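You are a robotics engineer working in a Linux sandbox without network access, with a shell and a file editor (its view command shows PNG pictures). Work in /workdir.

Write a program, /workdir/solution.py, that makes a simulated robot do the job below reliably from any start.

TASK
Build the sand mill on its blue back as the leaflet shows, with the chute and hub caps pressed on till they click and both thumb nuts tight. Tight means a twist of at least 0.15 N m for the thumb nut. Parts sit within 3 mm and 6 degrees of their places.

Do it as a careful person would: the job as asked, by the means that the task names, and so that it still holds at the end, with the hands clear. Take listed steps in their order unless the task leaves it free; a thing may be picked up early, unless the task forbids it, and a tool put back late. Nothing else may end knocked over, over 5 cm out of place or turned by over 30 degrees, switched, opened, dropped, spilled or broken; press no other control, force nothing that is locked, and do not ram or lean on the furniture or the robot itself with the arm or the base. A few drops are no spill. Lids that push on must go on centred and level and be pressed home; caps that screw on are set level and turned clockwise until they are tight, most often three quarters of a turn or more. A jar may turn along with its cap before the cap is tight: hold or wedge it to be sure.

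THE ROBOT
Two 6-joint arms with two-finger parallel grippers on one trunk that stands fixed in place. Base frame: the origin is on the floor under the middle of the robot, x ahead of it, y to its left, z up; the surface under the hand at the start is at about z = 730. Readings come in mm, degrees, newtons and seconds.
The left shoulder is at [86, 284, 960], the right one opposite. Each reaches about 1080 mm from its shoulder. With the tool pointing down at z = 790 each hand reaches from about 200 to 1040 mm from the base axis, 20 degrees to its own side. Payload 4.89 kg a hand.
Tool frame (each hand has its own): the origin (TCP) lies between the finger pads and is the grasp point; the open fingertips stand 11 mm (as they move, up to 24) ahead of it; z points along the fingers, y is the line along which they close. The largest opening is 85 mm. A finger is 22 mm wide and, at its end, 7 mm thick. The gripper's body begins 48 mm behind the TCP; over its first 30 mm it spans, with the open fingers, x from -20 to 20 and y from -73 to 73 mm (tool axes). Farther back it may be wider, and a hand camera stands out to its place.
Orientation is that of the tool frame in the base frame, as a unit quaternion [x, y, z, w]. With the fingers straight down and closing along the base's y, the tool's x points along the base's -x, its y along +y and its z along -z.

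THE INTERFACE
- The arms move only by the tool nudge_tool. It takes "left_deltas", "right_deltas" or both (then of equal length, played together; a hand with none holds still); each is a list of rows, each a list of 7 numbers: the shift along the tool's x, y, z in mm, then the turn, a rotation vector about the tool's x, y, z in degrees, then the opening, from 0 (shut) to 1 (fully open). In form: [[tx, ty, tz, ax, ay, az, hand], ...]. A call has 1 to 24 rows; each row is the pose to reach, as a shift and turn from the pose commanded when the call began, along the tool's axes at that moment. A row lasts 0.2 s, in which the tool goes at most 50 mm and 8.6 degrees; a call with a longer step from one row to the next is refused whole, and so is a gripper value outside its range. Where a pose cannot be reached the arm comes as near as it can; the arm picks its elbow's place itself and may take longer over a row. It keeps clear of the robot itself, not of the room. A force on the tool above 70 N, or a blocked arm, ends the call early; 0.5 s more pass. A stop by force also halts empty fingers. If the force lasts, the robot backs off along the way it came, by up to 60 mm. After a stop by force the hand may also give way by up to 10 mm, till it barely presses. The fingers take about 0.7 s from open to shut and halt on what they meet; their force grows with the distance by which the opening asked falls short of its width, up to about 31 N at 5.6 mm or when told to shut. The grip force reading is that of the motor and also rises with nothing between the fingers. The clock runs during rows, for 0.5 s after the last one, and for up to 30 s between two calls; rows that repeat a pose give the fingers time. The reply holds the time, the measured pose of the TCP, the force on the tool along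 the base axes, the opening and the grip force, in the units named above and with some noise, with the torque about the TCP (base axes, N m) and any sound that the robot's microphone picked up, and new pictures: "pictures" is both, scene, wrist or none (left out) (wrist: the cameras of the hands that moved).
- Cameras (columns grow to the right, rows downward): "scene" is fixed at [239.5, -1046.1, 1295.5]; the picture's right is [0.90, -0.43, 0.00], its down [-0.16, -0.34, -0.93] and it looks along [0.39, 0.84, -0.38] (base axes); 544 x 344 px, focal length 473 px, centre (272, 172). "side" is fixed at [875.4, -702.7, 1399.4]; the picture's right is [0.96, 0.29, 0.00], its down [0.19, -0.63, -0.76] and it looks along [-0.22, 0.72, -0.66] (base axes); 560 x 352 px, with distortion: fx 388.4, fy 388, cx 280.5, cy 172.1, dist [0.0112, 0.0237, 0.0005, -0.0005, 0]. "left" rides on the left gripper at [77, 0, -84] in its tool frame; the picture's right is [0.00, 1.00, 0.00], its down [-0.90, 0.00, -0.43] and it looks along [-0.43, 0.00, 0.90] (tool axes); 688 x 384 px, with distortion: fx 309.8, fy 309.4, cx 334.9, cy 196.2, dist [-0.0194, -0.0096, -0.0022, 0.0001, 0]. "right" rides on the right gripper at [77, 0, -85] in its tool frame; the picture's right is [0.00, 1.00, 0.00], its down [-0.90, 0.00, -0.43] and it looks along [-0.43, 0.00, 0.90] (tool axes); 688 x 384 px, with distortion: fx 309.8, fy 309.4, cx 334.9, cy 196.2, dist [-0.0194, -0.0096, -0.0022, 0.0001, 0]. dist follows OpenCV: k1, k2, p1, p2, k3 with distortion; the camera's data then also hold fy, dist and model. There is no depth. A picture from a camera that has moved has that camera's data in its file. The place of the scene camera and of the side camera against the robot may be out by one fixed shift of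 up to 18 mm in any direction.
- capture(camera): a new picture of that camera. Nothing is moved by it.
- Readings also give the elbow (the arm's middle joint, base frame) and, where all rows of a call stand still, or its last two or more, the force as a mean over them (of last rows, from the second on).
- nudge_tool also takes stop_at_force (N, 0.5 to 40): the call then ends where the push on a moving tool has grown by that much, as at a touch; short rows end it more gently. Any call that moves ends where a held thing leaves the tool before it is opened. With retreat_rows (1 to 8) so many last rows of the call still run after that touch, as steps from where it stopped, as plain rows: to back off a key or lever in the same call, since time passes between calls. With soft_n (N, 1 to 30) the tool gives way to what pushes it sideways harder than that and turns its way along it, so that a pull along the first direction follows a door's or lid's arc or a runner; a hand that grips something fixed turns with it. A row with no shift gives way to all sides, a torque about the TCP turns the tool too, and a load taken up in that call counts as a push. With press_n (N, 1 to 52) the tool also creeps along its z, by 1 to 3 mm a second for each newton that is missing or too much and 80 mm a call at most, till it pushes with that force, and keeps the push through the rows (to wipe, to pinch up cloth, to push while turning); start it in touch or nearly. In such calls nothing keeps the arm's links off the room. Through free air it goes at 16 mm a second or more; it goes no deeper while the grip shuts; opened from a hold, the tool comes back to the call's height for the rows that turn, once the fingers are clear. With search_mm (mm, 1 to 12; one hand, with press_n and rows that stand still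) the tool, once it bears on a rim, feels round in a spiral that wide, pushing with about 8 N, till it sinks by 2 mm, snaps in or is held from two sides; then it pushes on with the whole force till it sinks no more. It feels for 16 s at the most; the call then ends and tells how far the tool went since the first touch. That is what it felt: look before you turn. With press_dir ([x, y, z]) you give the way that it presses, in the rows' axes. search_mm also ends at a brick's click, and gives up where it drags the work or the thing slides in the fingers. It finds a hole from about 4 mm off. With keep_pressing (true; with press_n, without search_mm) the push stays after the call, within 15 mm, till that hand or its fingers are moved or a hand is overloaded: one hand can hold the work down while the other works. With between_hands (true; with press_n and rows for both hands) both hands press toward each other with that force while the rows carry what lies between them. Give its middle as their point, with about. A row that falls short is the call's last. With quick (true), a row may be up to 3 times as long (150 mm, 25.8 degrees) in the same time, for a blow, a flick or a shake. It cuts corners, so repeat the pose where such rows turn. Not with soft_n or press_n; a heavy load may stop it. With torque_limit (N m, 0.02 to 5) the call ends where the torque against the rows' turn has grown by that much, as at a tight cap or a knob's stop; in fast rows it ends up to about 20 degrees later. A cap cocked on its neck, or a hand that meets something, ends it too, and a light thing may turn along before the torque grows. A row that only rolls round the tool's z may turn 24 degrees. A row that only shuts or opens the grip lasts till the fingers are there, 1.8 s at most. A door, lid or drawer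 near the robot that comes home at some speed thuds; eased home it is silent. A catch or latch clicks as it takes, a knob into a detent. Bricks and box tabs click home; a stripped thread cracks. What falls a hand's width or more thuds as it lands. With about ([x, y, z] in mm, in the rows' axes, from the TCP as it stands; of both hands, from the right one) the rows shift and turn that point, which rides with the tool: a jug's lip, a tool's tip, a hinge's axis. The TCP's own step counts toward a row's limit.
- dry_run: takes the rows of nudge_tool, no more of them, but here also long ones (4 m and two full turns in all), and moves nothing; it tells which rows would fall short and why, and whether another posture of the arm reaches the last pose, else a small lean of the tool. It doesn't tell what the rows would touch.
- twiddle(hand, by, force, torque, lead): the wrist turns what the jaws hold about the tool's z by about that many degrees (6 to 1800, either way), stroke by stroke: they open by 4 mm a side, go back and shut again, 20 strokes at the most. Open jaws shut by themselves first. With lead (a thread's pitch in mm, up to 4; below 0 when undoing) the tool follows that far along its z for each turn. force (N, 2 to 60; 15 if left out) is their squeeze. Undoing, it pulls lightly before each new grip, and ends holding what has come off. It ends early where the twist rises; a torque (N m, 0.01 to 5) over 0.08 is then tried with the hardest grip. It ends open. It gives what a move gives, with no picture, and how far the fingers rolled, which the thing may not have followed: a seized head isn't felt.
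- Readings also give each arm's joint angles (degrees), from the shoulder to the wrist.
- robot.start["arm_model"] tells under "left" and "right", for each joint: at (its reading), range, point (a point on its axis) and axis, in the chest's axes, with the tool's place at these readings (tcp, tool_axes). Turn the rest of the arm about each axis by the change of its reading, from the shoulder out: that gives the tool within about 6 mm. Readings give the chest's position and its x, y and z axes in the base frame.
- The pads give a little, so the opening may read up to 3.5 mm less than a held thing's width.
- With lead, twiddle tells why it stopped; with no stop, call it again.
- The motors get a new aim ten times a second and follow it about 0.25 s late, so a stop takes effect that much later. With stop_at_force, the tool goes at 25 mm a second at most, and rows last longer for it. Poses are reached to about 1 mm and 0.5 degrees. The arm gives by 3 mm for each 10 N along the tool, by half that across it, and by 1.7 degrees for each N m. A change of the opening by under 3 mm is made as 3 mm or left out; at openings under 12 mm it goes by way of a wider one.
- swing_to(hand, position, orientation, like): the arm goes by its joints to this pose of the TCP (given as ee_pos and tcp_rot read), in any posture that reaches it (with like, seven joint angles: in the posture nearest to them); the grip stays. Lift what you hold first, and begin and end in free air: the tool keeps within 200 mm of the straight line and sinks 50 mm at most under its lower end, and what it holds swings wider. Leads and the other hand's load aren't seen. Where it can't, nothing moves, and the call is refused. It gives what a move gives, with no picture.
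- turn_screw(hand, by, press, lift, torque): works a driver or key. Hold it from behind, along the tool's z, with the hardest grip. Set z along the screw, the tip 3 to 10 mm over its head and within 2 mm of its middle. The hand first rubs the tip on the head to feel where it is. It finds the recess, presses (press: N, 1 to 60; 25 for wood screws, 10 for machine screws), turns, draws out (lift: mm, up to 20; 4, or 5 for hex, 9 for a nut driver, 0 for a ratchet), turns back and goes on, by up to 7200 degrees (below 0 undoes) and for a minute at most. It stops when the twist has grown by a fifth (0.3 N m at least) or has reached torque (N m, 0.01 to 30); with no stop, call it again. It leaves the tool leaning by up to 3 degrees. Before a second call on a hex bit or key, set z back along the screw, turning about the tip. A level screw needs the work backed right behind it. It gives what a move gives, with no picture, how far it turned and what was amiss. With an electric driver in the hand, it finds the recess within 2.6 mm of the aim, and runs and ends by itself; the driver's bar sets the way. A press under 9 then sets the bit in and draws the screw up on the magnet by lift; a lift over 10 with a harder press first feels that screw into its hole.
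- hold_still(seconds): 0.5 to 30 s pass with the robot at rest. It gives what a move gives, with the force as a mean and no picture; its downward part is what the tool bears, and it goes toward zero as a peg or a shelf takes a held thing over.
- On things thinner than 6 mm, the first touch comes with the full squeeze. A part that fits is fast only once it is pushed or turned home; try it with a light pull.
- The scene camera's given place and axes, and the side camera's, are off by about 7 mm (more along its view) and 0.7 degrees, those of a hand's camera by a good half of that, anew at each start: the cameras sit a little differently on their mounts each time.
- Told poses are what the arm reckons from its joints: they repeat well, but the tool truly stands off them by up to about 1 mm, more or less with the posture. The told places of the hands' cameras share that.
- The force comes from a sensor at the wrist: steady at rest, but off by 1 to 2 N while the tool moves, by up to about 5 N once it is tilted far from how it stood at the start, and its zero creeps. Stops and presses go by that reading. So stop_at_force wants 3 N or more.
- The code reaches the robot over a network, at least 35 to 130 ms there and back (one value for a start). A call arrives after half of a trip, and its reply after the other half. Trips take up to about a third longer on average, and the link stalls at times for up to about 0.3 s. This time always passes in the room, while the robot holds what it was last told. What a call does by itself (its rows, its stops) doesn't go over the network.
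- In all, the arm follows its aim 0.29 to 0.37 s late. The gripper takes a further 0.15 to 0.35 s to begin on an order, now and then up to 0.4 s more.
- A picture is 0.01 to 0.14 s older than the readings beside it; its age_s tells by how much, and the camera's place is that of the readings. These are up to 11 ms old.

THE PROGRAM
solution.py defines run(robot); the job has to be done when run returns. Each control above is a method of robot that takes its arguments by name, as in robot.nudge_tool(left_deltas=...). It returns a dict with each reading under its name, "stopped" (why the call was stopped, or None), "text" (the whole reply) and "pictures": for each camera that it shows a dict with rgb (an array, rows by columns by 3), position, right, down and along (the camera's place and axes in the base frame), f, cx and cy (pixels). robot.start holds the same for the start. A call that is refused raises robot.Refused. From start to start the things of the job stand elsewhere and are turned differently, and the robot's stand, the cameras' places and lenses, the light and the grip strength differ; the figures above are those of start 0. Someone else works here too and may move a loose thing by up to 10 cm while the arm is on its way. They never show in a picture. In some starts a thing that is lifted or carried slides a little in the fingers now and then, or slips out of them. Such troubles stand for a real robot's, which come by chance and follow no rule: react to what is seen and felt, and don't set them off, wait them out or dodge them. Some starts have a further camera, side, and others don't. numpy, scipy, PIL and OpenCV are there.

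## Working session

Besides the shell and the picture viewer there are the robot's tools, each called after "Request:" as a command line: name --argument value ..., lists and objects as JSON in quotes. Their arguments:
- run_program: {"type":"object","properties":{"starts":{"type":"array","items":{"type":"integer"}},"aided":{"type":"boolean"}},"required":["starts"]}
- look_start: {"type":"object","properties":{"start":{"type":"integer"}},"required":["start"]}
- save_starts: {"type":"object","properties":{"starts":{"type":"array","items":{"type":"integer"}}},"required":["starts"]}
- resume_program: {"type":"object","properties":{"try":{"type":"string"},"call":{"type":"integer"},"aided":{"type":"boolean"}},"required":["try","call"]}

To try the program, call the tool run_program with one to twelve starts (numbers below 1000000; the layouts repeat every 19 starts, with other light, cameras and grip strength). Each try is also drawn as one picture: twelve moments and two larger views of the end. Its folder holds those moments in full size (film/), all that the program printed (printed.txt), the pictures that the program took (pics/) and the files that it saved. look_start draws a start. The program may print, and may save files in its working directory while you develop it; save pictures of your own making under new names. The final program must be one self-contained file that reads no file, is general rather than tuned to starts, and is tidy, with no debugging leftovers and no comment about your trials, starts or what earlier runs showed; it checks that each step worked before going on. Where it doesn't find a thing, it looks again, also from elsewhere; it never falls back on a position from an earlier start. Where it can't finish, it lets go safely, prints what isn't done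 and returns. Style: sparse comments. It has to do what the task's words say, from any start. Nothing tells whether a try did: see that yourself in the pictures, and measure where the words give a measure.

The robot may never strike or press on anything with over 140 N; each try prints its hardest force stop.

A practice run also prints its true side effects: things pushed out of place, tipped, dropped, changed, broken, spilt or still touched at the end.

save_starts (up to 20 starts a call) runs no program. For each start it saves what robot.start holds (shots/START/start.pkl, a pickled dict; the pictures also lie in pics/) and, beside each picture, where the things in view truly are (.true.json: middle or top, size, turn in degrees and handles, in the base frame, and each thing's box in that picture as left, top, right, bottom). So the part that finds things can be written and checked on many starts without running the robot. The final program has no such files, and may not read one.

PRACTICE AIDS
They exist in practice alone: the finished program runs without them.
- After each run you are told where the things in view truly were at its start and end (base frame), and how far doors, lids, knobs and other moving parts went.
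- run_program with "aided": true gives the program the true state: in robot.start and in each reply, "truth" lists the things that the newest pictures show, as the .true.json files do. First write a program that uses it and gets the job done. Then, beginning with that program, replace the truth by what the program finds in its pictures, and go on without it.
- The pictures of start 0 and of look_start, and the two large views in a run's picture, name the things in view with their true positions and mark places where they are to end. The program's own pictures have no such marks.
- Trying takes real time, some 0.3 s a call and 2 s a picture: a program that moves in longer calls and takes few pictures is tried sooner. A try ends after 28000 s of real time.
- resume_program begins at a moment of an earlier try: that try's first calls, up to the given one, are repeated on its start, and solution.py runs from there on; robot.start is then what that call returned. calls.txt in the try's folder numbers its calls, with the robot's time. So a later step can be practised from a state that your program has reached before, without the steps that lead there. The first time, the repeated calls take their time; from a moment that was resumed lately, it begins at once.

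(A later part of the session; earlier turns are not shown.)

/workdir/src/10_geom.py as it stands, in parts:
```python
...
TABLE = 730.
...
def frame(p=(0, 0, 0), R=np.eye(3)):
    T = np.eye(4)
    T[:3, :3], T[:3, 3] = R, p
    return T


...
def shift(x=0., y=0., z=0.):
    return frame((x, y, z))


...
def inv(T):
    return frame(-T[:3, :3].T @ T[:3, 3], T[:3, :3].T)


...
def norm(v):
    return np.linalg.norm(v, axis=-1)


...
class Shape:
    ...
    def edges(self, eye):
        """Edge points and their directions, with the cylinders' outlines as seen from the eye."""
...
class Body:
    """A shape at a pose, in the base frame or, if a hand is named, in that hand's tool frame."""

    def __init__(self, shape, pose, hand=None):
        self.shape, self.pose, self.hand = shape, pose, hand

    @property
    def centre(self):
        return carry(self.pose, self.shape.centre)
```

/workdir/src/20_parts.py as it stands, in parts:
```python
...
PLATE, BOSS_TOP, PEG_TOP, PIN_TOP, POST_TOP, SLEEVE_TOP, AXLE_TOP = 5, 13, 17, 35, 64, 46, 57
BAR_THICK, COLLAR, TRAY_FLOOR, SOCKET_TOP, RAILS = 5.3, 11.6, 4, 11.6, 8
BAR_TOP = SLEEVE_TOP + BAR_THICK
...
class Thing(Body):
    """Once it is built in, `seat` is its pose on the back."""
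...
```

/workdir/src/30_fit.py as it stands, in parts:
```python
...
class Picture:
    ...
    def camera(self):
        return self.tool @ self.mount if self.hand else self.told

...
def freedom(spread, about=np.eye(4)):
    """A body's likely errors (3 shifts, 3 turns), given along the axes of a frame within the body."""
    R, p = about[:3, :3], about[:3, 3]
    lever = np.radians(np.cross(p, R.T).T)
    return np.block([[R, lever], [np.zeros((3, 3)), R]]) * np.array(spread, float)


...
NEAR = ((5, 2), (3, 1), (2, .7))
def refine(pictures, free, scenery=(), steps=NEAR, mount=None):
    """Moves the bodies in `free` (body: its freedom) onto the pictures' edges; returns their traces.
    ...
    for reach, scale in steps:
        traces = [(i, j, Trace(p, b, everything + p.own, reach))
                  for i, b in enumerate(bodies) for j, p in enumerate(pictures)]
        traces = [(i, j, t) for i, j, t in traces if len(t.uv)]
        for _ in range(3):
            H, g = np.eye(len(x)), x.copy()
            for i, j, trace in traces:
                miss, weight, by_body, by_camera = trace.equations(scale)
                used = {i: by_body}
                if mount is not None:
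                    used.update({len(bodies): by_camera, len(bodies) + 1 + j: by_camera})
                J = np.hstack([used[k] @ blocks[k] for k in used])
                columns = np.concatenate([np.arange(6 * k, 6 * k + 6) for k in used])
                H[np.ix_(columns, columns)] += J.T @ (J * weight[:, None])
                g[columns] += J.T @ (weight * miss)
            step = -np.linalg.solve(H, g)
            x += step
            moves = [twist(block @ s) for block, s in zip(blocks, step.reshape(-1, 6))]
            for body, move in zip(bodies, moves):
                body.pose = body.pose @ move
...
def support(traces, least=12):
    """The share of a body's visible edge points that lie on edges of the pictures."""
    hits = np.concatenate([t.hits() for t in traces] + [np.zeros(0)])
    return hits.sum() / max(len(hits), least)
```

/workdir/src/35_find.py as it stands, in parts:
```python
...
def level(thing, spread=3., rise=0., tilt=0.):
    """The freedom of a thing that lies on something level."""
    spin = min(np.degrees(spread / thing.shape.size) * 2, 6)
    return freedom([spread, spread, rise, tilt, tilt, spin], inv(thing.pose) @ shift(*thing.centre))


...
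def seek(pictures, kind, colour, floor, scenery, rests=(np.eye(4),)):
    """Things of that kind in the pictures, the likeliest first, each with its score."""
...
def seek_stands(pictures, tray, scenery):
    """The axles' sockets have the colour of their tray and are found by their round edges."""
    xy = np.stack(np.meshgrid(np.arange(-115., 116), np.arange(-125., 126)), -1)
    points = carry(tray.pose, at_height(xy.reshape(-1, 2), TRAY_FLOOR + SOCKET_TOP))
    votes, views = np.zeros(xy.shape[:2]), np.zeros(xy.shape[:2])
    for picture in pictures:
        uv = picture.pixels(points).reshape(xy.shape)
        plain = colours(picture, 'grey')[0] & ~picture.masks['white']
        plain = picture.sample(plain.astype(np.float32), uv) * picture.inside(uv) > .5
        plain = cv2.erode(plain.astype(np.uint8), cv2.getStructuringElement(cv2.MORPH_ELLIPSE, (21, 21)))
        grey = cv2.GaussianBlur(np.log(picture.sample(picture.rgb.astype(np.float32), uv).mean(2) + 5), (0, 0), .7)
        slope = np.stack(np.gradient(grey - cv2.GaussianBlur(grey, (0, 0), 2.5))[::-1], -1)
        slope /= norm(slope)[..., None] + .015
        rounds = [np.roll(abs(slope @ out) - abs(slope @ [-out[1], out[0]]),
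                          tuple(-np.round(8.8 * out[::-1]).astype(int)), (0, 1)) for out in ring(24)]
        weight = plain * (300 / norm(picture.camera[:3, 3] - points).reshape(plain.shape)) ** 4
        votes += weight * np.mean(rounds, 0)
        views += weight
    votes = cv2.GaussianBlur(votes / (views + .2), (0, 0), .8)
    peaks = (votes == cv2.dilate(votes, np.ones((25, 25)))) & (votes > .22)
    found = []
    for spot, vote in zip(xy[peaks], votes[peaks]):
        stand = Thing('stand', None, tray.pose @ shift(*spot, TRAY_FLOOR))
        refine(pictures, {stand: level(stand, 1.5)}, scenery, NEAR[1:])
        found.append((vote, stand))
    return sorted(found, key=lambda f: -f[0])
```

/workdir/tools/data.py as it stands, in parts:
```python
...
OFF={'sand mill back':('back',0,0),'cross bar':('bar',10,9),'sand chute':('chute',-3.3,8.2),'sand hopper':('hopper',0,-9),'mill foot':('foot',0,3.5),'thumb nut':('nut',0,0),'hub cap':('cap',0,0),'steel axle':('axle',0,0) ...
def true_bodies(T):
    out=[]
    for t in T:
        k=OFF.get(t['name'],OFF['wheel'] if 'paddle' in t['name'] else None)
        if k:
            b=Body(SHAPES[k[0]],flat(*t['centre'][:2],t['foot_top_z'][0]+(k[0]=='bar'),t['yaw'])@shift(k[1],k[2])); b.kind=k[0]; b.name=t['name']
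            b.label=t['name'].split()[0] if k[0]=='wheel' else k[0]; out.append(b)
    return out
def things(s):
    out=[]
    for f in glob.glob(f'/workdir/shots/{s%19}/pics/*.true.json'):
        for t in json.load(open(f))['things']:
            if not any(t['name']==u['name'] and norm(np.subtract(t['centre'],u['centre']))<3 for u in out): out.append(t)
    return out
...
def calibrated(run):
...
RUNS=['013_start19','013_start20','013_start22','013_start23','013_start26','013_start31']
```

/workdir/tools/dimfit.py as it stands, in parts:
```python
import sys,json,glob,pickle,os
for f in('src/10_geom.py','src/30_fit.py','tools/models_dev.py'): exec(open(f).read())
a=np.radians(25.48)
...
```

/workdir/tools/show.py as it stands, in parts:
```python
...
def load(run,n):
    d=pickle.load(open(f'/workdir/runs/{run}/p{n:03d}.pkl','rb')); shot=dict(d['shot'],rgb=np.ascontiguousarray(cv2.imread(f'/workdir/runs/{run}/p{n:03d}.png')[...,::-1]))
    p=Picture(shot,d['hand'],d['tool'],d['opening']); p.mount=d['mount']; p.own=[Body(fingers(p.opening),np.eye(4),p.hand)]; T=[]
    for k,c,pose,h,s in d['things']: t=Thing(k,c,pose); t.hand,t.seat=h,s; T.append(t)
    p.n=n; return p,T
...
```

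```bash
cd /workdir && cat tools/dev.py tools/show.py tools/mk.sh tools/data.py tools/sheet.py; ls runs | tail -30
```

```text
# ---- dev hooks
import time,traceback,pickle,os,functools as _ft
np.set_printoptions(suppress=True,linewidth=220,precision=2)
T0=time.time(); DEV={'n':0,'depth':0}
class Logged:
    def __init__(s,r):
        s._r=r; s.start=r.start; s.Refused=r.Refused; s.n=0; s.t=0; s.f=open('calls_dev.txt','w'); s.truth=[]
    def __getattr__(s,n):
        f=getattr(s._r,n)
        def g(*a,**k):
            o=f(*a,**k); s.n+=1; s.t=o.get('time',s.t)
            if n=='nudge_tool':
                h='left' if 'left_deltas' in k else 'right'; rows=k[h+'_deltas']
                opt={a:b for a,b in k.items() if 'deltas' not in a and a!='press_dir'}
                base=('time','left_','right_','chest','left j','right j','stops so')
                extra=' | '.join(l[:170] for l in o['text'].split('\n') if not l.startswith(base))
                line=f"{s.n} t{s.t} {h[0]} {len(rows)}r {np.round(rows[-1],1)} {opt or ''} -> {o[h+'_ee_pos']} F{o[h+'_contact_force']} T{o[h+'_torque']} w{o[h+'_gripper_width']} j6 {o[h+'_joint angles'][-1]} {extra}"
                s.f.write(line+'\n'); s.f.flush()
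                if o.get('heard') or 'reach' in extra or 'left the tool' in extra or 'blocked' in extra: say('!',extra)
            return o
        return g
def say(*a):
    r=DEV.get('robot'); print(f"[{r.n if r else 0} t{r.t if r else 0:.0f} r{time.time()-T0:.0f}]"+' '*DEV['depth'],*a,flush=True)
def xyz(T): return np.r_[T[:3,3],yaw_of(T)].round(1)
def brief(x):
    if isinstance(x,Arm): return x.hand[0]
    if isinstance(x,Thing): return f"{x.kind}{xyz(x.pose)}"
    if isinstance(x,np.ndarray): return str(xyz(x)) if x.shape==(4,4) else str(x.round(1))
    if isinstance(x,(tuple,list)): return '('+' '.join(brief(y) for y in x[:4])+')'
    if isinstance(x,float): return f'{x:.2f}'
    if callable(x) or isinstance(x,(Picture,Bench)): return ''
    return str(x)
def traced(cls,*names):
    for name in names:
        def wrap_(f,name=name):
            def g(self,*a,**k):
                say(name,*[brief(x) for x in a]); DEV['depth']+=1
                try: o=f(self,*a,**k)
                finally: DEV['depth']-=1
                if o is not None: say(' =',brief(o))
                return o
            return g
        setattr(cls,name,wrap_(getattr(cls,name)))
_look=Arm.look
def look(self):
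    p=_look(self); DEV['n']+=1; p.n=DEV['n']
    pickle.dump(dict(tool=p.tool,mount=p.mount,opening=p.opening,hand=p.hand,shot={k:v for k,v in self.link.reply['pictures'][self.hand].items() if k!='rgb'},
        things=[(t.kind,t.colour,t.pose,t.hand,t.seat) for t in (DEV['job'].bench.things if DEV['job'].bench else [])]),open(f'p{p.n:03d}.pkl','wb'))
    cv2.imwrite(f'p{p.n:03d}.png',p.rgb[...,::-1]); watch(self.link.reply.get('truth') or [],p.n); return p
KNOWN=[]
def watch(truth,n):
    open('truth.txt','a').write(f'p{n} '+' '.join(f"{t['name'].replace(' ','_')}{t['centre']}y{t['yaw']:.0f}t{t['tilt']}" for t in truth)+'\n')
    for t in truth:
        same=[k for k in KNOWN if k['name']==t['name']]
        if not any(norm(np.subtract(k['centre'],t['centre']))<2.1 and abs(k['tilt']-t['tilt'])<3 for k in same):
            if len(same)>={'hub cap':3,'steel axle':3,'thumb nut':2}.get(t['name'],1) and t['foot_top_z'][0]<790: say('  ~true',f'p{n}',t['name'],t['centre'],'yaw',t['yaw'],'tilt',t['tilt'],t['foot_top_z'])
            KNOWN.append(t)
Arm.look=look
_refine=refine
def refine(pictures,free,*a,**k):
    old={b:b.pose for b in free}; tr=_refine(pictures,free,*a,**k)
    import sys; who=sys._getframe(1).f_code.co_name
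    if who not in('best_pose','seek_stands','attempt'):
        say(' fit',who,'p%s'%getattr(pictures[-1],'n',''),*[f"{b.kind} {untwist(inv(old[b])@b.pose).round(1)} s{support(tr[b]):.2f}/{sum(len(t.uv) for t in tr[b])}"+(f" l{likeness(pictures,b):.2f}" if b.colour else '') for b in free])
    return tr
_fh=Job.fit_held
def fit_held(self,arm,picture):
    p=arm.held; old=p.pose; _fh(self,arm,picture); D=p.pose@inv(old); t=Trace(picture,p,picture.own,2)
    say(' held',f'p{picture.n}',np.r_[p.centre-carry(old,p.shape.centre),untwist(D)[3:]].round(1),f's{support([t]):.2f}/{len(t.uv)}',f'l{likeness([picture],p):.2f}' if p.colour else '',f'w{arm.opening}')
Job.fit_held=fit_held
_ts=Bench.take_stock
def take_stock(self,pictures):
    old={t:t.pose for t in self.things}; _ts(self,pictures)
    for t in old:
        if t not in self.things: say(' gone',brief(t))
        elif norm(t.pose[:3,3]-old[t][:3,3])>2: say(' moved',brief(t),(t.pose[:3,3]-old[t][:3,3]).round(1))
    new=[brief(t) for t in self.things if t not in old]
    if new: say(' new',*new)
    if self.missing(): say(' missing',self.missing())
Bench.take_stock=take_stock
_pg=plan_grip
def plan_grip(bench,arm,part,goals,*a):
    t=time.time(); c,p=_pg(bench,arm,part,goals,*a)
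    if p or time.time()-t>3: say(' plan',arm.hand[0],part.kind,f'{c:.1f}',p and f"lean {tilt_of(p[0]@DOWN):.0f} head {wrap(yaw_of(p[0]@inv(DOWN))-arm.facing(p[0][:3,3])):.0f}/{wrap(yaw_of(p[2]@p[1]@inv(DOWN))-arm.facing(p[2][:3,3])):.0f}",f'{time.time()-t:.1f}s')
    return c,p
Job.plain={}
_lg=Job.let_go
def let_go(self,arm):
    say(' let_go at',untwist(inv(self.back.pose)@arm.pose@arm.held.pose).round(1)); _lg(self,arm)
Job.let_go=let_go
_press=Arm.press
def press(self,force,angle=0.,*a,**k):
    o=_press(self,force,angle,*a,**k); say(f' press {force} {angle:.0f} -> z{self.pose[2,3]:.1f} j6 {self.joints[-1]} F{self.force.round(1)} Tz {self.twist} w{self.opening}',(o or '')[:50]); return o
Arm.press=press
_bi=Job.build_in
def build_in(self,kind,colour,seat):
    n=len(STEPS)-len(self.todo); say('STEP',n,kind,colour)
    pickle.dump(dict(call=DEV['robot'].n,things=[(t.kind,t.colour,t.pose,t.hand,t.seat) for t in self.bench.things],origin=self.origin,todo=len(self.todo),
        arms=[{k:getattr(a,k) for k in('mount','order','aim','calibrated','station')} for a in self.arms],busy=self.arms.index(self.busy),start={k:v for k,v in DEV['first'].items()}if n==0 else None),open(f'ck{DEV["robot"].n}.pkl','wb'))
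    if n>=DEV.get('until',99): raise KeyboardInterrupt
    return _bi(self,kind,colour,seat)
Job.build_in=build_in
traced(Job,'calibrate','survey','inspect','put_aside','place_back','push_home','confirm','tighten','nip_up','recover','find_back')
traced(Arm,'feel')
_init=Job.__init__
def init(self,robot):
    _init(self,robot); DEV['job']=self
    if DEV.get('resume'):
        run_,call=DEV['resume']; ck=pickle.load(open(f'/workdir/runs/{run_}/ck{call}.pkl','rb')); things=[]
        for k,c,p,h,s in ck['things']: t=Thing(k,c,p); t.hand,t.seat=h,s; things.append(t)
        self.bench=Bench([t for t in things if t.kind=='back'][0]); self.bench.things=things; self.origin=ck['origin']; self.todo=STEPS[-ck['todo']:]
        self.link.reply=DEV['now']
        for a,d in zip(self.arms,ck['arms']): a.__dict__.update(d)
        self.busy=self.arms[ck['busy']]; self.prepare=lambda:None
Job.__init__=init
_run=run
def run(robot):
    robot=DEV['robot']=Logged(robot)
    if DEV.get('resume'):
        import glob
        DEV['now']=robot.start; robot.n=DEV['resume'][1]
        robot.start=pickle.load(open(DEV.get('first_from') or f'/workdir/runs/{DEV["resume"][0]}/first.pkl','rb'))
    DEV['first']={}; pickle.dump(robot.start,open('first.pkl','wb'))
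    try: _run(robot)
    except KeyboardInterrupt: DEV['job'].withdraw()
    except Exception: traceback.print_exc()
    say('END',len(DEV['job'].todo),'left; back',xyz(DEV['job'].back.pose))
# show.py run scale cols n n n ... -> v/s.png with the believed edges drawn
exec(open('/workdir/tools/data.py').read()) if 'pics_of' not in globals() else None
def load(run,n):
    d=pickle.load(open(f'/workdir/runs/{run}/p{n:03d}.pkl','rb')); shot=dict(d['shot'],rgb=np.ascontiguousarray(cv2.imread(f'/workdir/runs/{run}/p{n:03d}.png')[...,::-1]))
    p=Picture(shot,d['hand'],d['tool'],d['opening']); p.mount=d['mount']; p.own=[Body(fingers(p.opening),np.eye(4),p.hand)]; T=[]
    for k,c,pose,h,s in d['things']: t=Thing(k,c,pose); t.hand,t.seat=h,s; T.append(t)
    p.n=n; return p,T
if __name__=='__main__' and sys.argv[0].endswith('show.py'):
    run,s,cols=sys.argv[1],float(sys.argv[2]),int(sys.argv[3]); ims=[]
    for n in sys.argv[4:]:
        p,T=load(run,int(n.rstrip('r'))); im=draw(p,[] if n.endswith('r') else [t for t in T if t.kind!='tray' and t.hand in(None,p.hand)],s)
        cv2.putText(im,n,(5,20),0,.7,(0,255,255),2); ims.append(im)
    cv2.imwrite('/workdir/v/s.png',tile(ims,cols))
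#!/bin/bash
# mk.sh extra files... -> solution.py
cd /workdir; cat src/*.py "$@" > solution.py; python3 -m py_compile solution.py
import sys,pickle,json,glob; sys.path.insert(0,'/workdir'); sys.path.insert(0,'/workdir/tools')
import numpy as np, cv2
np.set_printoptions(suppress=True,linewidth=220,precision=2)
src=''.join(open(f).read() for f in sorted(glob.glob('/workdir/src/*.py')))
exec(compile(src,'src','exec'))
OFF={'sand mill back':('back',0,0),'cross bar':('bar',10,9),'sand chute':('chute',-3.3,8.2),'sand hopper':('hopper',0,-9),'mill foot':('foot',0,3.5),'thumb nut':('nut',0,0),'hub cap':('cap',0,0),'steel axle':('axle',0,0),'wheel':('wheel',0,0)}
def true_bodies(T):
    out=[]
    for t in T:
        k=OFF.get(t['name'],OFF['wheel'] if 'paddle' in t['name'] else None)
        if k:
            b=Body(SHAPES[k[0]],flat(*t['centre'][:2],t['foot_top_z'][0]+(k[0]=='bar'),t['yaw'])@shift(k[1],k[2])); b.kind=k[0]; b.name=t['name']
            b.label=t['name'].split()[0] if k[0]=='wheel' else k[0]; out.append(b)
    return out
def things(s):
    out=[]
    for f in glob.glob(f'/workdir/shots/{s%19}/pics/*.true.json'):
        for t in json.load(open(f))['things']:
            if not any(t['name']==u['name'] and norm(np.subtract(t['centre'],u['centre']))<3 for u in out): out.append(t)
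    return out
def pics_of(replies):
    out=[]; mounts={}
    for o in replies:
        for h,shot in (o.get('pictures') or {}).items():
            if h in HANDS:
                tool=frame(o[h+'_ee_pos'],Rotation.from_quat(o[h+'_tcp_rot']).as_matrix())
                p=Picture(shot,h,tool,o[h+'_gripper_width']); p.mount=mounts.setdefault(h,inv(tool)@p.told)
                p.own=[Body(fingers(p.opening),np.eye(4),h)]
            else: p=Picture(shot)
            p.name=h; out.append(p)
    return out
def start_pics(s): return pics_of([pickle.load(open(f'/workdir/shots/{s}/start.pkl','rb'))])
def run_pics(run): return pics_of([o for n,k,o in pickle.load(open(f'/workdir/runs/{run}/log.pkl','rb'))])
def draw(p,bodies,s=1):
    im=cv2.resize(p.rgb[...,::-1],None,fx=s,fy=s,interpolation=cv2.INTER_CUBIC)
    for b in bodies:
        t=Trace(p,b,list(bodies)+p.own,2)
        if not len(t.uv): continue
        for u,h in zip((t.uv+.5)*s-.5,t.hits()): cv2.circle(im,tuple(np.round(u*16).astype(int)),8,(0,255,0) if h else (0,0,255),-1,cv2.LINE_AA,4)
    return im
def tile(ims,cols):
    ims=list(ims); ims+=[np.zeros_like(ims[0])]*(-len(ims)%cols)
    return np.vstack([np.hstack(ims[i:i+cols]) for i in range(0,len(ims),cols)])
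def calibrated(run):
    s=int(run.split('start')[1]); ps=[p for p in run_pics(run) if p.hand]; B=true_bodies(things(s))
    back=Thing('back','blue',[b for b in B if b.kind=='back'][0].pose)
    for h in HANDS:
        mine=[p for p in ps if p.hand==h]
        if len(mine)<3: ps=[p for p in ps if p.hand!=h]; continue
        refine(mine[-4:],{back:freedom([5,5,.1,.05,.05,3])},[],((16,8),(12,6))+WIDE,mount=freedom([4,4,10,.5,.5,.5]))
        for p in mine: p.mount=mine[-1].mount
    return ps,B,back
RUNS=['013_start19','013_start20','013_start22','013_start23','013_start26','013_start31']
import sys,cv2,numpy as np
out=sys.argv[1]; cols=int(sys.argv[2]); sc=float(sys.argv[3]); fs=sys.argv[4:]
ims=[cv2.imread(f) for f in fs]
h=max(i.shape[0] for i in ims); w=max(i.shape[1] for i in ims)
rows=(len(ims)+cols-1)//cols
S=np.zeros((rows*h,cols*w,3),np.uint8)
for k,i in enumerate(ims):
    S[(k//cols)*h:(k//cols)*h+i.shape[0],(k%cols)*w:(k%cols)*w+i.shape[1]]=i
    cv2.putText(S,fs[k][-32:],((k%cols)*w+3,(k//cols)*h+14),0,0.45,(0,0,255),1)
if sc!=1: S=cv2.resize(S,None,fx=sc,fy=sc,interpolation=cv2.INTER_CUBIC if sc>1 else cv2.INTER_AREA)
cv2.imwrite(out,S)
002_start1
003_start0
004_start0
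005_start0
006_start0
007_start1
008_start2
009_start2
010_start2
011_start2
012_start2
013_start19
013_start20
013_start22
013_start23
013_start26
013_start31
014_start2
015_start38
015_start40
015_start41
015_start45
```

```bash
cd /workdir && ls runs/015_start41 | head -30; ls runs/015_start41/*.png | wc -l; python3 tools/sheet.py v/a.png 2 1.3 start0/pics/000_scene.png start0/pics/000_side.png start0/pics/000_left.png start0/pics/000_right.png; grep -h "END\|Gave\|Trying" runs/015_start*/printed.txt
```

```text
calls.txt
calls_dev.txt
ck20.pkl
ck40.pkl
ck60.pkl
ck89.pkl
film
film.png
first.pkl
p001.pkl
p001.png
p002.pkl
p002.png
p003.pkl
p003.png
p004.pkl
p004.png
p005.pkl
p005.png
p006.pkl
p006.png
p007.pkl
p007.png
p008.pkl
p008.png
p009.pkl
p009.png
p010.pkl
p010.png
p011.pkl
26
Trying again: the axle was not gripped.
Trying again: the bar is not on its seat.
Trying again: the part was not found.
Trying again: the part was not found.
Trying again: the part was not found.
Gave up: the part was not found. Not done: bar, nut, nut, cap, cap, cap.
[625 t954 r1246] END 6 left; back [727.2   2.3 730.  -93.8]
Trying again: the blue back is not to be seen.
Trying again: the part was not found.
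Trying again: the part was not found.
Trying again: the part was not found.
Gave up: the part was not found. Not done: bar, nut, nut, cap, cap, cap.
[447 t728 r944] END 6 left; back [729.8  25.6 729.2  39.8]
[91 t162 r218] END 12 left; back [590.  548.7 729.2 148.7]
Trying again: the right arm was stopped: stopped in row 15 (right hand): the force on the tool changed by as much as was asked; the commanded pose now lies on the row's line, as far along as the tool got.
Trying again: no part can be taken to its place.
Trying again: no part can be taken to its place.
Trying again: no part can be taken to its place.
Gave up: no part can be taken to its place. Not done: hopper, foot, bar, nut, nut, cap, cap, cap.
[255 t441 r523] END 8 left; back [748.7 101.  730.   10. ]
```

View /workdir/v/a.png

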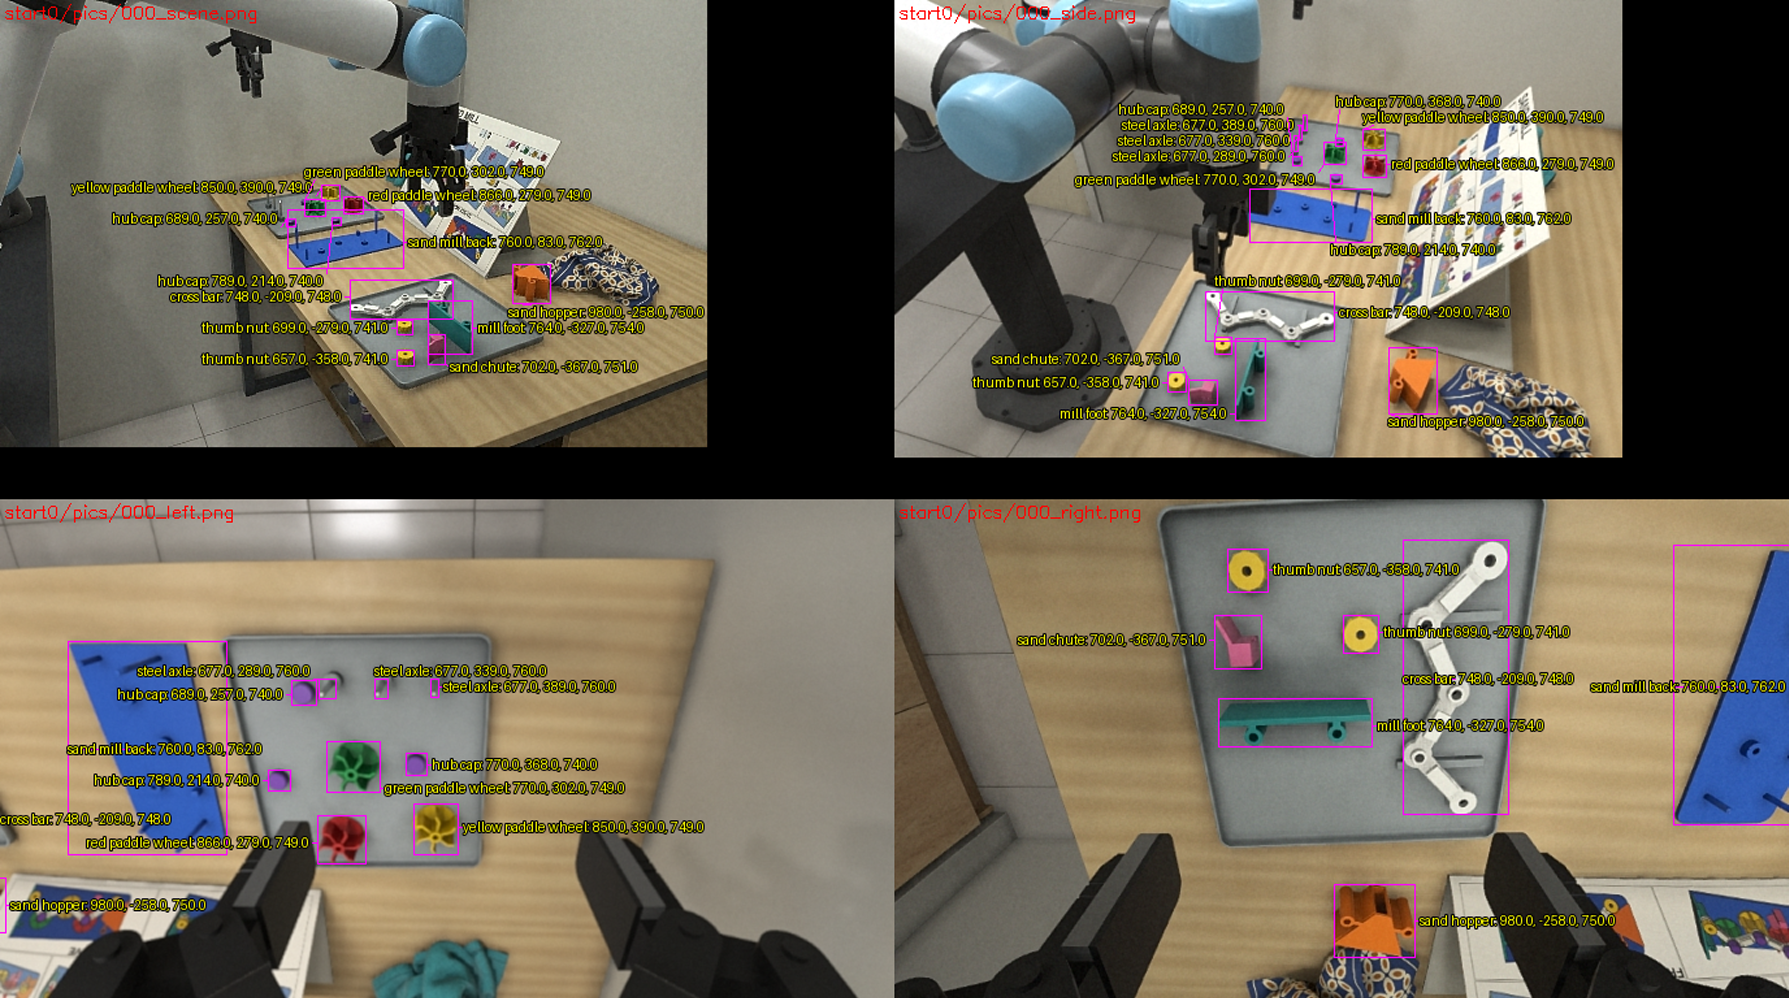

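```bash
cd /workdir && cat /tmp/st.py; cat > /tmp/ax.py <<'E'
exec(open('/workdir/tools/data.py').read())
for s in range(19):
    T=things(s); A=np.array([t['centre'] for t in T if 'axle' in t['name']])
    tr=[t for t in T if 'tray' in t['name']]
    print(s,len(A),[round(float(norm(a-b)),1) for a,b in itertools.combinations(A,2)],[t['name'] for t in tr], sorted(set(t['name'] for t in T)-set(OFF)) if s<3 else '')
E
python3 /tmp/ax.py; grep -n "inspect\|fit inspect\| new" runs/015_start4[015]/printed.txt runs/015_start38/printed.txt | grep -i stand | cut -c1-200 | head -40
```

```text
exec(open('/workdir/tools/data.py').read()); exec(open('/workdir/tools/show.py').read())
import re
for run in ['015_start38','015_start40','015_start41','015_start45']+RUNS:
    s=int(run.split('start')[1]); B=[b for b in true_bodies(things(s)) if b.kind=='axle']
    if run in RUNS:
        ps,_,back=calibrated(run); ps=[p for p in ps if p.camera[2,3]>950]
    else:
        L=[load(run,n) for n in range(3,16)]; L=[(p,T) for p,T in L if len(T)<2]; back=L[-1][1][0]
        ps=[p for p,T in L if p.camera[2,3]>1000]
    out=[]
    for sc,tray in seek(ps,'tray','grey',lambda p:TABLE,[back]):
        if sc>.95:
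            for v,st in seek_stands(ps,tray,[back]):
                tr=refine(ps,{st:level(st,1.5)},[],NEAR[1:])[st]
                out.append(f"v{v:.2f} s{support(tr):.2f} e{min(norm(b.centre[:2]-st.centre[:2]) for b in B):.0f}")
    print(run,len(ps),out)
0 3 [50.0, 100.0, 50.0] [] ['green paddle wheel', 'red paddle wheel', 'yellow paddle wheel']
1 3 [50.0, 100.0, 50.0] [] ['green paddle wheel', 'red paddle wheel', 'yellow paddle wheel']
2 3 [50.1, 100.2, 50.2] [] ['green paddle wheel', 'red paddle wheel', 'yellow paddle wheel']
3 3 [50.2, 100.4, 50.2] [] 
4 2 [50.0] ['hopper tray'] 
5 3 [50.0, 100.0, 50.0] [] 
6 3 [50.0, 100.0, 50.0] [] 
7 3 [50.0, 100.0, 50.0] [] 
8 3 [50.0, 100.0, 50.0] [] 
9 3 [50.0, 100.0, 50.0] [] 
10 3 [50.0, 100.0, 50.0] [] 
11 3 [50.0, 100.0, 50.0] [] 
12 3 [50.0, 100.0, 50.0] [] 
13 3 [50.1, 100.2, 50.2] [] 
14 3 [50.0, 100.0, 50.0] [] 
15 3 [50.0, 100.0, 50.0] [] 
16 3 [50.0, 100.0, 50.0] [] 
17 3 [50.0, 100.0, 50.0] [] 
18 3 [50.0, 100.1, 50.0] [] 
runs/015_start40/printed.txt:9:[30 t46 r70]   new leaflet[1032.7   24.2  729.2   10.3] tray[765.5 325.1 730.   94.5] tray[ 805.3 -266.1  730.    86.1] stand[673.  295.6 734.   94.5] stand[666.  345.1 
runs/015_start40/printed.txt:24:[49 t72 r105] inspect l stand[673.  295.6 734.   94.5] [ 673.   295.6  788.8 -166. ]
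runs/015_start40/printed.txt:25:[52 t78 r110]   fit inspect p25 stand [0.7 0.3 0.  0.  0.  0. ] s0.83/129
runs/015_start40/printed.txt:40:[70 t106 r144] inspect l stand[666.  345.1 734.   94.3] [666.  345.1 788.8 172.9]
runs/015_start40/printed.txt:41:[72 t109 r147]   fit inspect p29 stand [ 0.5 -3.   0.   0.   0.   0. ] s0.71/129
runs/015_start40/printed.txt:56:[91 t140 r184] inspect l stand[665.2 395.1 734.   94.4] [665.2 395.1 788.8 175.2]
runs/015_start40/printed.txt:57:[93 t144 r188]   fit inspect p33 stand [0.1 0.  0.  0.  0.  0. ] s0.85/129
runs/015_start41/printed.txt:6:[20 t30 r49]   new leaflet[750.2 670.9 729.2  52.3] tray[388.2 693.7 730.  135.1] tray[819.2 289.2 730.  141. ] stand[270.4 681.  734.  135.2] stand[308.2 643.2 734.  13
runs/015_start41/printed.txt:11:[20 t30 r50] inspect l stand[308.2 643.2 734.  135.1] [308.2 643.2 788.8 -45. ]
runs/015_start41/printed.txt:12:[22 t38 r57]   fit inspect p12 stand [-1.2 -0.1  0.   0.   0.  -0. ] s0.37/129
runs/015_start41/printed.txt:35:[40 t66 r95] inspect l stand[339.9 611.6 734.  135.1] [339.9 611.6 788.8   0. ]
runs/015_start41/printed.txt:38:[42 t69 r99]   fit inspect p16 stand [-0.5 -1.3  0.   0.   0.   0. ] s0.46/128
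runs/015_start41/printed.txt:53:[60 t98 r135] inspect l stand[270.4 681.  734.  135.2] [270.4 681.  788.8   0. ]
runs/015_start41/printed.txt:54:[62 t101 r139]   fit inspect p20 stand [ 1.6 -0.9  0.   0.   0.   0. ] s0.75/129
runs/015_start45/printed.txt:9:[30 t47 r70]   new leaflet[1119.4  138.5  729.2    6.5] tray[ 859.5 -178.3  730.    88.1] tray[869.8 417.6 730.   90.2] stand[771.6 490.2 734.   90.2] stand[771.9 389.9 
runs/015_start45/printed.txt:39:[75 t139 r175] inspect l stand[771.6 440.1 734.   90. ] [ 771.6  440.1  788.8 -179.7]
runs/015_start45/printed.txt:40:[77 t142 r179]   fit inspect p28 stand [ 0.1 -0.7  0.   0.   0.   0. ] s0.92/129
runs/015_start45/printed.txt:56:[95 t170 r212] inspect l stand[771.9 389.9 734.   90.2] [ 771.9  389.9  788.8 -179.3]
runs/015_start45/printed.txt:57:[97 t172 r216]   fit inspect p32 stand [ 0.  -0.3  0.   0.   0.   0. ] s0.90/129
runs/015_start45/printed.txt:72:[115 t200 r249] inspect l stand[771.6 490.2 734.   90.2] [771.6 490.2 788.8 179.9]
runs/015_start45/printed.txt:73:[117 t204 r253]   fit inspect p36 stand [-0.2 -0.9  0.   0.   0.   0. ] s0.88/129
runs/015_start38/printed.txt:9:[30 t46 r73]   new leaflet[954.7  28.8 729.2  -2.6] tray[ 748.4 -283.7  730.    92.4] tray[771.4 316.  730.   90.1] stand[ 791.  -205.2  734.    92.4] stand[676.9 388.9 
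runs/015_start38/printed.txt:20:[42 t75 r104] inspect l stand[676.9 388.9 734.   90.1] [676.9 388.9 788.8  90. ]
runs/015_start38/printed.txt:21:[44 t78 r109]   fit inspect p19 stand [0.6 0.3 0.  0.  0.  0. ] s0.88/129
runs/015_start38/printed.txt:36:[62 t107 r144] inspect l stand[677. 339. 734.  90.] [677.  339.  788.8  90. ]
runs/015_start38/printed.txt:37:[64 t111 r148]   fit inspect p23 stand [0.5 0.3 0.  0.  0.  0. ] s0.84/129
runs/015_start38/printed.txt:52:[82 t139 r184] inspect r stand[ 791.  -205.2  734.    92.4] [ 791.  -205.2  788.8  -26.6]
runs/015_start38/printed.txt:53:[85 t145 r190]   fit inspect p27 stand [-1.  -0.8  0.   0.   0.  -0. ] s0.31/129
runs/015_start38/printed.txt:63:[102 t169 r214]   new stand[677.2 289.3 734.   90.1]
runs/015_start38/printed.txt:65:[102 t169 r214] inspect l stand[677.2 289.3 734.   90.1] [677.2 289.3 788.8  14. ]
runs/015_start38/printed.txt:66:[104 t171 r218]   fit inspect p32 stand [-0.1  0.5  0.   0.   0.   0. ] s0.74/129
```

```bash
cd /workdir && cat > /tmp/ax.py <<'E'
exec(open('/workdir/tools/data.py').read())
print([t for t in things(4) if 'tray' in t['name'] or 'hopper' in t['name']])
names=set()
for s in range(19):
    names|={t['name'] for t in things(s)}
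print(names)
E
python3 /tmp/ax.py; ls shots/4/pics; python3 tools/sheet.py v/a.png 2 1.0 shots/4/pics/*.png
```

```text
[{'name': 'sand hopper', 'centre': [882.0, -274.0, 754.0], 'size': [76.0, 50.0, 41.0], 'yaw': -89.0, 'tilt': 0, 'foot_top_z': [734.0, 775.0], 'box': [350, 268, 378, 302]}, {'name': 'hopper tray', 'centre': [800.0, -225.0, 737.0], 'size': [260.0, 280.0, 14.0], 'yaw': -89.0, 'tilt': 0, 'foot_top_z': [730.0, 744.0], 'box': [271, 226, 393, 344]}]
{'thumb nut', 'sand hopper', 'mill foot', 'hub cap', 'hopper tray', 'green paddle wheel', 'sand mill back', 'yellow paddle wheel', 'sand chute', 'cross bar', 'steel axle', 'red paddle wheel'}
000_left.json
000_left.png
000_left.true.json
000_right.json
000_right.png
000_right.true.json
000_scene.json
000_scene.png
000_scene.true.json
000_side.json
000_side.png
000_side.true.json
```

View /workdir/v/a.png

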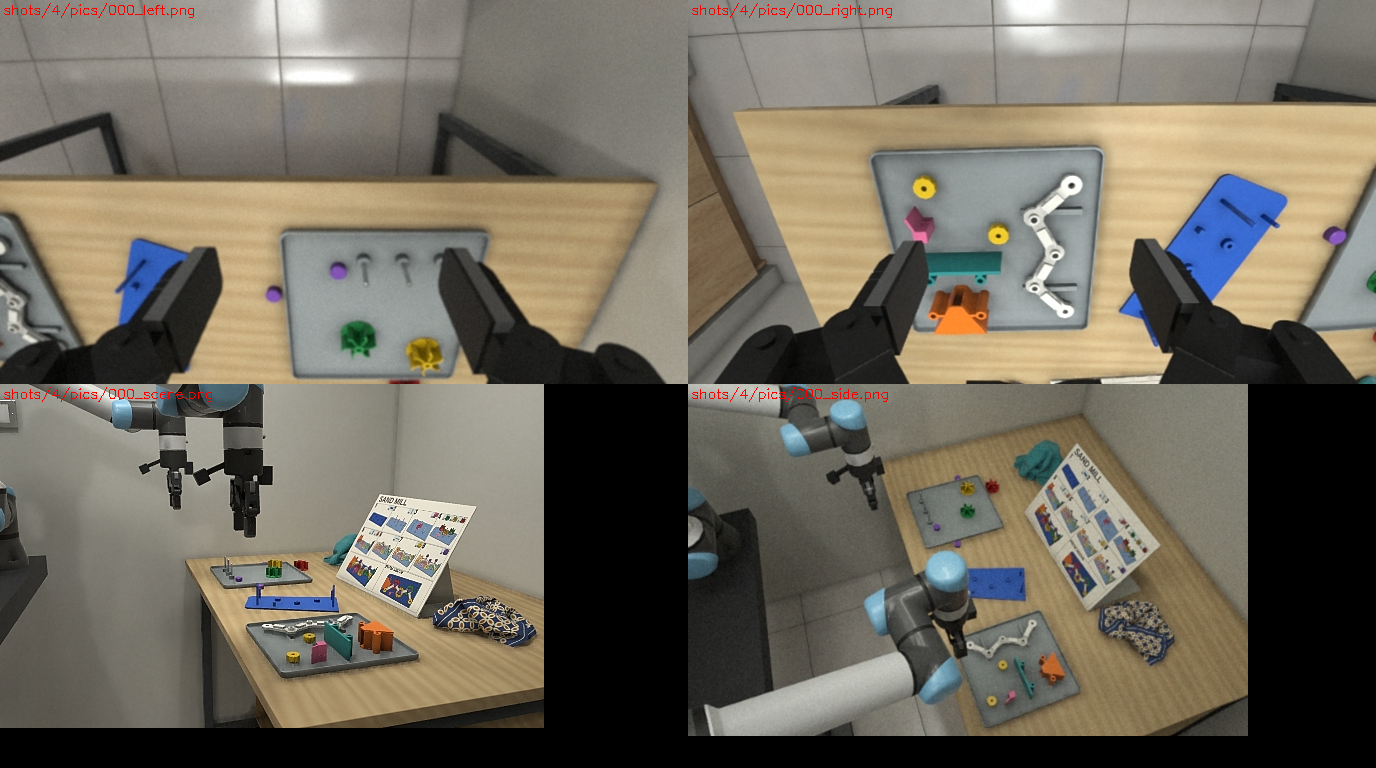

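```bash
cd /workdir && cp -r src old/src_c && python3 - <<'E'
import re
def sub(f,a,b,n=1):
    s=open(f).read(); assert s.count(a)>=1,(f,a); open(f,'w').write(s.replace(a,b) if n==0 else s.replace(a,b,n))
sub('src/10_geom.py','''    """A shape at a pose, in the base frame or, if a hand is named, in that hand's tool frame."""

    def __init__(self, shape, pose, hand=None):
        self.shape, self.pose, self.hand = shape, pose, hand
''','''    """A shape at a pose, in the base frame or, if a hand is named, in that hand's tool frame.

    It rides along with its `base`, if it has one."""

    def __init__(self, shape, pose, hand=None):
        self.shape, self.local, self.hand, self.base = shape, pose, hand, None

    @property
    def pose(self):
        return self.base.pose @ self.local if self.base else self.local

    @pose.setter
    def pose(self, pose):
        self.local = inv(self.base.pose) @ pose if self.base else pose
''')
sub('src/30_fit.py','''                used = {i: by_body}
''','''                used = {i: by_body}
                if bodies[i].base in free:
                    used[bodies.index(bodies[i].base)] = by_body @ freedom([1] * 6, inv(bodies[i].local))
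''')
s=open('src/35_find.py').read()
i=s.index('    votes = cv2.GaussianBlur(votes')
s=s[:i]+'''    votes = cv2.GaussianBlur(votes / (views + .2), (0, 0), .8)
    rows = []
    for angle in np.radians([-2, -1, 0, 1, 2, 88, 89, 90, 91, 92]):
        pitch = np.round(SOCKET_PITCH * np.array([np.cos(angle), np.sin(angle)])).astype(int)
        three = [cv2.warpAffine(votes, np.c_[np.eye(2), k * pitch], votes.shape[::-1]) for k in (-1, 0, 1)]
        scores = (np.mean(three, 0) + np.min(three, 0)) / 2
        rows.append((scores.max(), xy.reshape(-1, 2)[scores.argmax()], pitch))
    score, middle, pitch = max(rows, key=lambda row: row[0])
    return [(score, Thing('stand', None, tray.pose @ shift(*middle + k * pitch, TRAY_FLOOR))) for k in (-1, 0, 1)]


def best_fit(pictures, thing, poses, free, scenery, steps=NEAR):
    """Fits the thing's edges, setting out from each of the poses; keeps the best fit and returns its support."""
    results = []
    for thing.pose in poses:
        results.append((support(refine(pictures, {thing: free}, scenery, steps)[thing]), thing.pose))
    edges, thing.pose = max(results, key=lambda r: r[0])
    return edges
'''
s=s.replace("The axles' sockets have the colour of their tray and are found by their round edges.","The row of the axles' sockets has the colour of its tray and is found by their round edges.")
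open('src/35_find.py','w').write(s)
sub('src/20_parts.py','BAR_THICK, COLLAR, TRAY_FLOOR, SOCKET_TOP, RAILS = 5.3, 11.6, 4, 11.6, 8','BAR_THICK, COLLAR, TRAY_FLOOR, SOCKET_TOP, SOCKET_PITCH, RAILS = 5.3, 11.6, 4, 11.6, 50, 8')
E
cat > /tmp/st.py <<'E'
exec(open('/workdir/tools/data.py').read()); exec(open('/workdir/tools/show.py').read())
for run in ['015_start38','015_start40','015_start41','015_start45']+RUNS:
    s=int(run.split('start')[1]); B=[b for b in true_bodies(things(s)) if b.kind=='axle']
    if run in RUNS:
        ps,_,back=calibrated(run); ps=[p for p in ps if p.camera[2,3]>950]
    else:
        L=[load(run,n) for n in range(3,16)]; L=[(p,T) for p,T in L if len(T)<2]; back=L[-1][1][0]
        ps=[p for p,T in L if p.camera[2,3]>1000]
    out=[]
    for sc,tray in seek(ps,'tray','grey',lambda p:TABLE,[back]):
        if sc>.95:
            r=seek_stands(ps,tray,[back])
            out.append(f"v{r[0][0]:.2f} e{[round(float(min(norm(b.centre[:2]-st.centre[:2]) for b in B)),1) for v,st in r]}")
    print(run,len(ps),out)
for run,ns in (('015_start41',(12,16,20)),('015_start40',(25,29,33)),('015_start45',(28,32,36)),('015_start38',(19,23,27,32))):
    s=int(run.split('start')[1]); B=[b for b in true_bodies(things(s)) if b.kind=='axle']
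    for n in ns:
        p,T=load(run,n); st=min([t for t in T if t.kind=='stand'],key=lambda t:norm(t.centre[:2]-p.tool[:2,3])); p0=st.pose
        e=best_fit([p],st,[shift(x,y)@p0 for x in(-3,0,3) for y in(-3,0,3)],level(st,1.5),T)
        b=min(B,key=lambda b:norm(b.centre[:2]-st.centre[:2]))
        print(run,n,f'{e:.2f}',(st.centre-b.centre)[:2].round(1),(p0[:2,3]-b.centre[:2]).round(1))
E
python3 /tmp/st.py
```

```text
015_start38 3 ['v0.08 e[535.0, 528.7, 527.0]', 'v0.24 e[0.6, 0.5, 0.9]', 'v0.05 e[370.6, 324.0, 278.6]']
015_start40 3 ['v0.08 e[517.3, 498.1, 483.2]', 'v0.21 e[0.9, 1.0, 1.8]']
015_start41 4 ['v0.16 e[3.9, 2.5, 0.5]', 'v0.07 e[481.7, 472.9, 469.3]']
015_start45 3 ['v0.08 e[505.3, 491.9, 483.3]', 'v0.00 e[359.8, 403.8, 449.0]', 'v0.24 e[2.0, 2.1, 2.2]', 'v0.01 e[181.8, 219.8, 261.9]']
013_start19 8 ['v0.31 e[0.6, 0.8, 1.1]', 'v0.07 e[534.4, 528.5, 527.4]', 'v0.01 e[473.2, 442.3, 415.1]']
013_start20 8 ['v0.07 e[522.3, 526.6, 535.5]', 'v0.00 e[442.7, 480.6, 520.5]', 'v0.32 e[1.1, 1.1, 1.1]']
013_start22 6 ['v0.09 e[538.3, 532.4, 531.2]', 'v0.28 e[1.7, 0.8, 1.1]', 'v0.01 e[377.0, 424.5, 472.4]']
013_start23 8 ['v0.09 e[495.7, 486.2, 481.7]', 'v0.26 e[0.8, 0.8, 49.2]', 'v0.00 e[451.9, 487.2, 525.0]']
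013_start26 7 ['v0.08 e[536.0, 524.4, 517.5]', 'v0.29 e[2.2, 1.5, 0.8]', 'v0.01 e[464.1, 509.2, 555.1]']
013_start31 6 ['v0.34 e[2.2, 2.2, 2.2]', 'v0.09 e[507.9, 499.7, 496.4]', 'v0.01 e[517.7, 487.1, 459.9]']
015_start41 12 0.79 [-0.1 -0.4] [ 3.2 -2.8]
015_start41 16 0.85 [ 2.8 -3.8] [-1.1  0.6]
015_start41 20 0.76 [-0.1  0.8] [ 0.4 -1. ]
015_start40 25 0.88 [-0.1  1.3] [0.  0.6]
015_start40 29 0.76 [-0.   0.9] [-3.   0.1]
015_start40 33 0.87 [-0.8  0.2] [-0.8  0.1]
015_start45 28 0.96 [-0.7 -0.8] [-1.4 -0.9]
015_start45 32 0.92 [-0.9 -1. ] [-1.1 -1.1]
015_start45 36 0.94 [-0.6 -1.1] [-1.4 -0.8]
015_start38 19 0.92 [-0.5  0.5] [-0.1 -0.1]
015_start38 23 0.87 [-0.3  0.6] [0. 0.]
015_start38 27 0.41 [ 114.2 -497.4] [ 114.  -494.2]
015_start38 32 0.79 [-0.5  0.2] [0.2 0.3]
```

```bash
cd /workdir && grep -h "^p1[26] \|^p20 " runs/015_start41/truth.txt | tr ' ' '\n' | grep -A2 axle | tr '\n' ' ' | cut -c1-600; echo; python3 tools/show.py 015_start41 1.3 2 12 16 17 20r
```

```text
steel_axle[270.0, 682.0, 760.0]y-45t0 -- steel_axle[305.0, 646.0, 760.0]y-45t0 -- steel_axle[341.0, 611.0, 760.0]y-45t0 -- steel_axle[273.0, 677.0, 760.0]y-45t0 -- steel_axle[344.0, 608.0, 760.0]y-43t0 -- steel_axle[270.0, 683.0, 760.0]y-45t0 -- steel_axle[612.0, 554.0, 761.0]y-61t0 
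```

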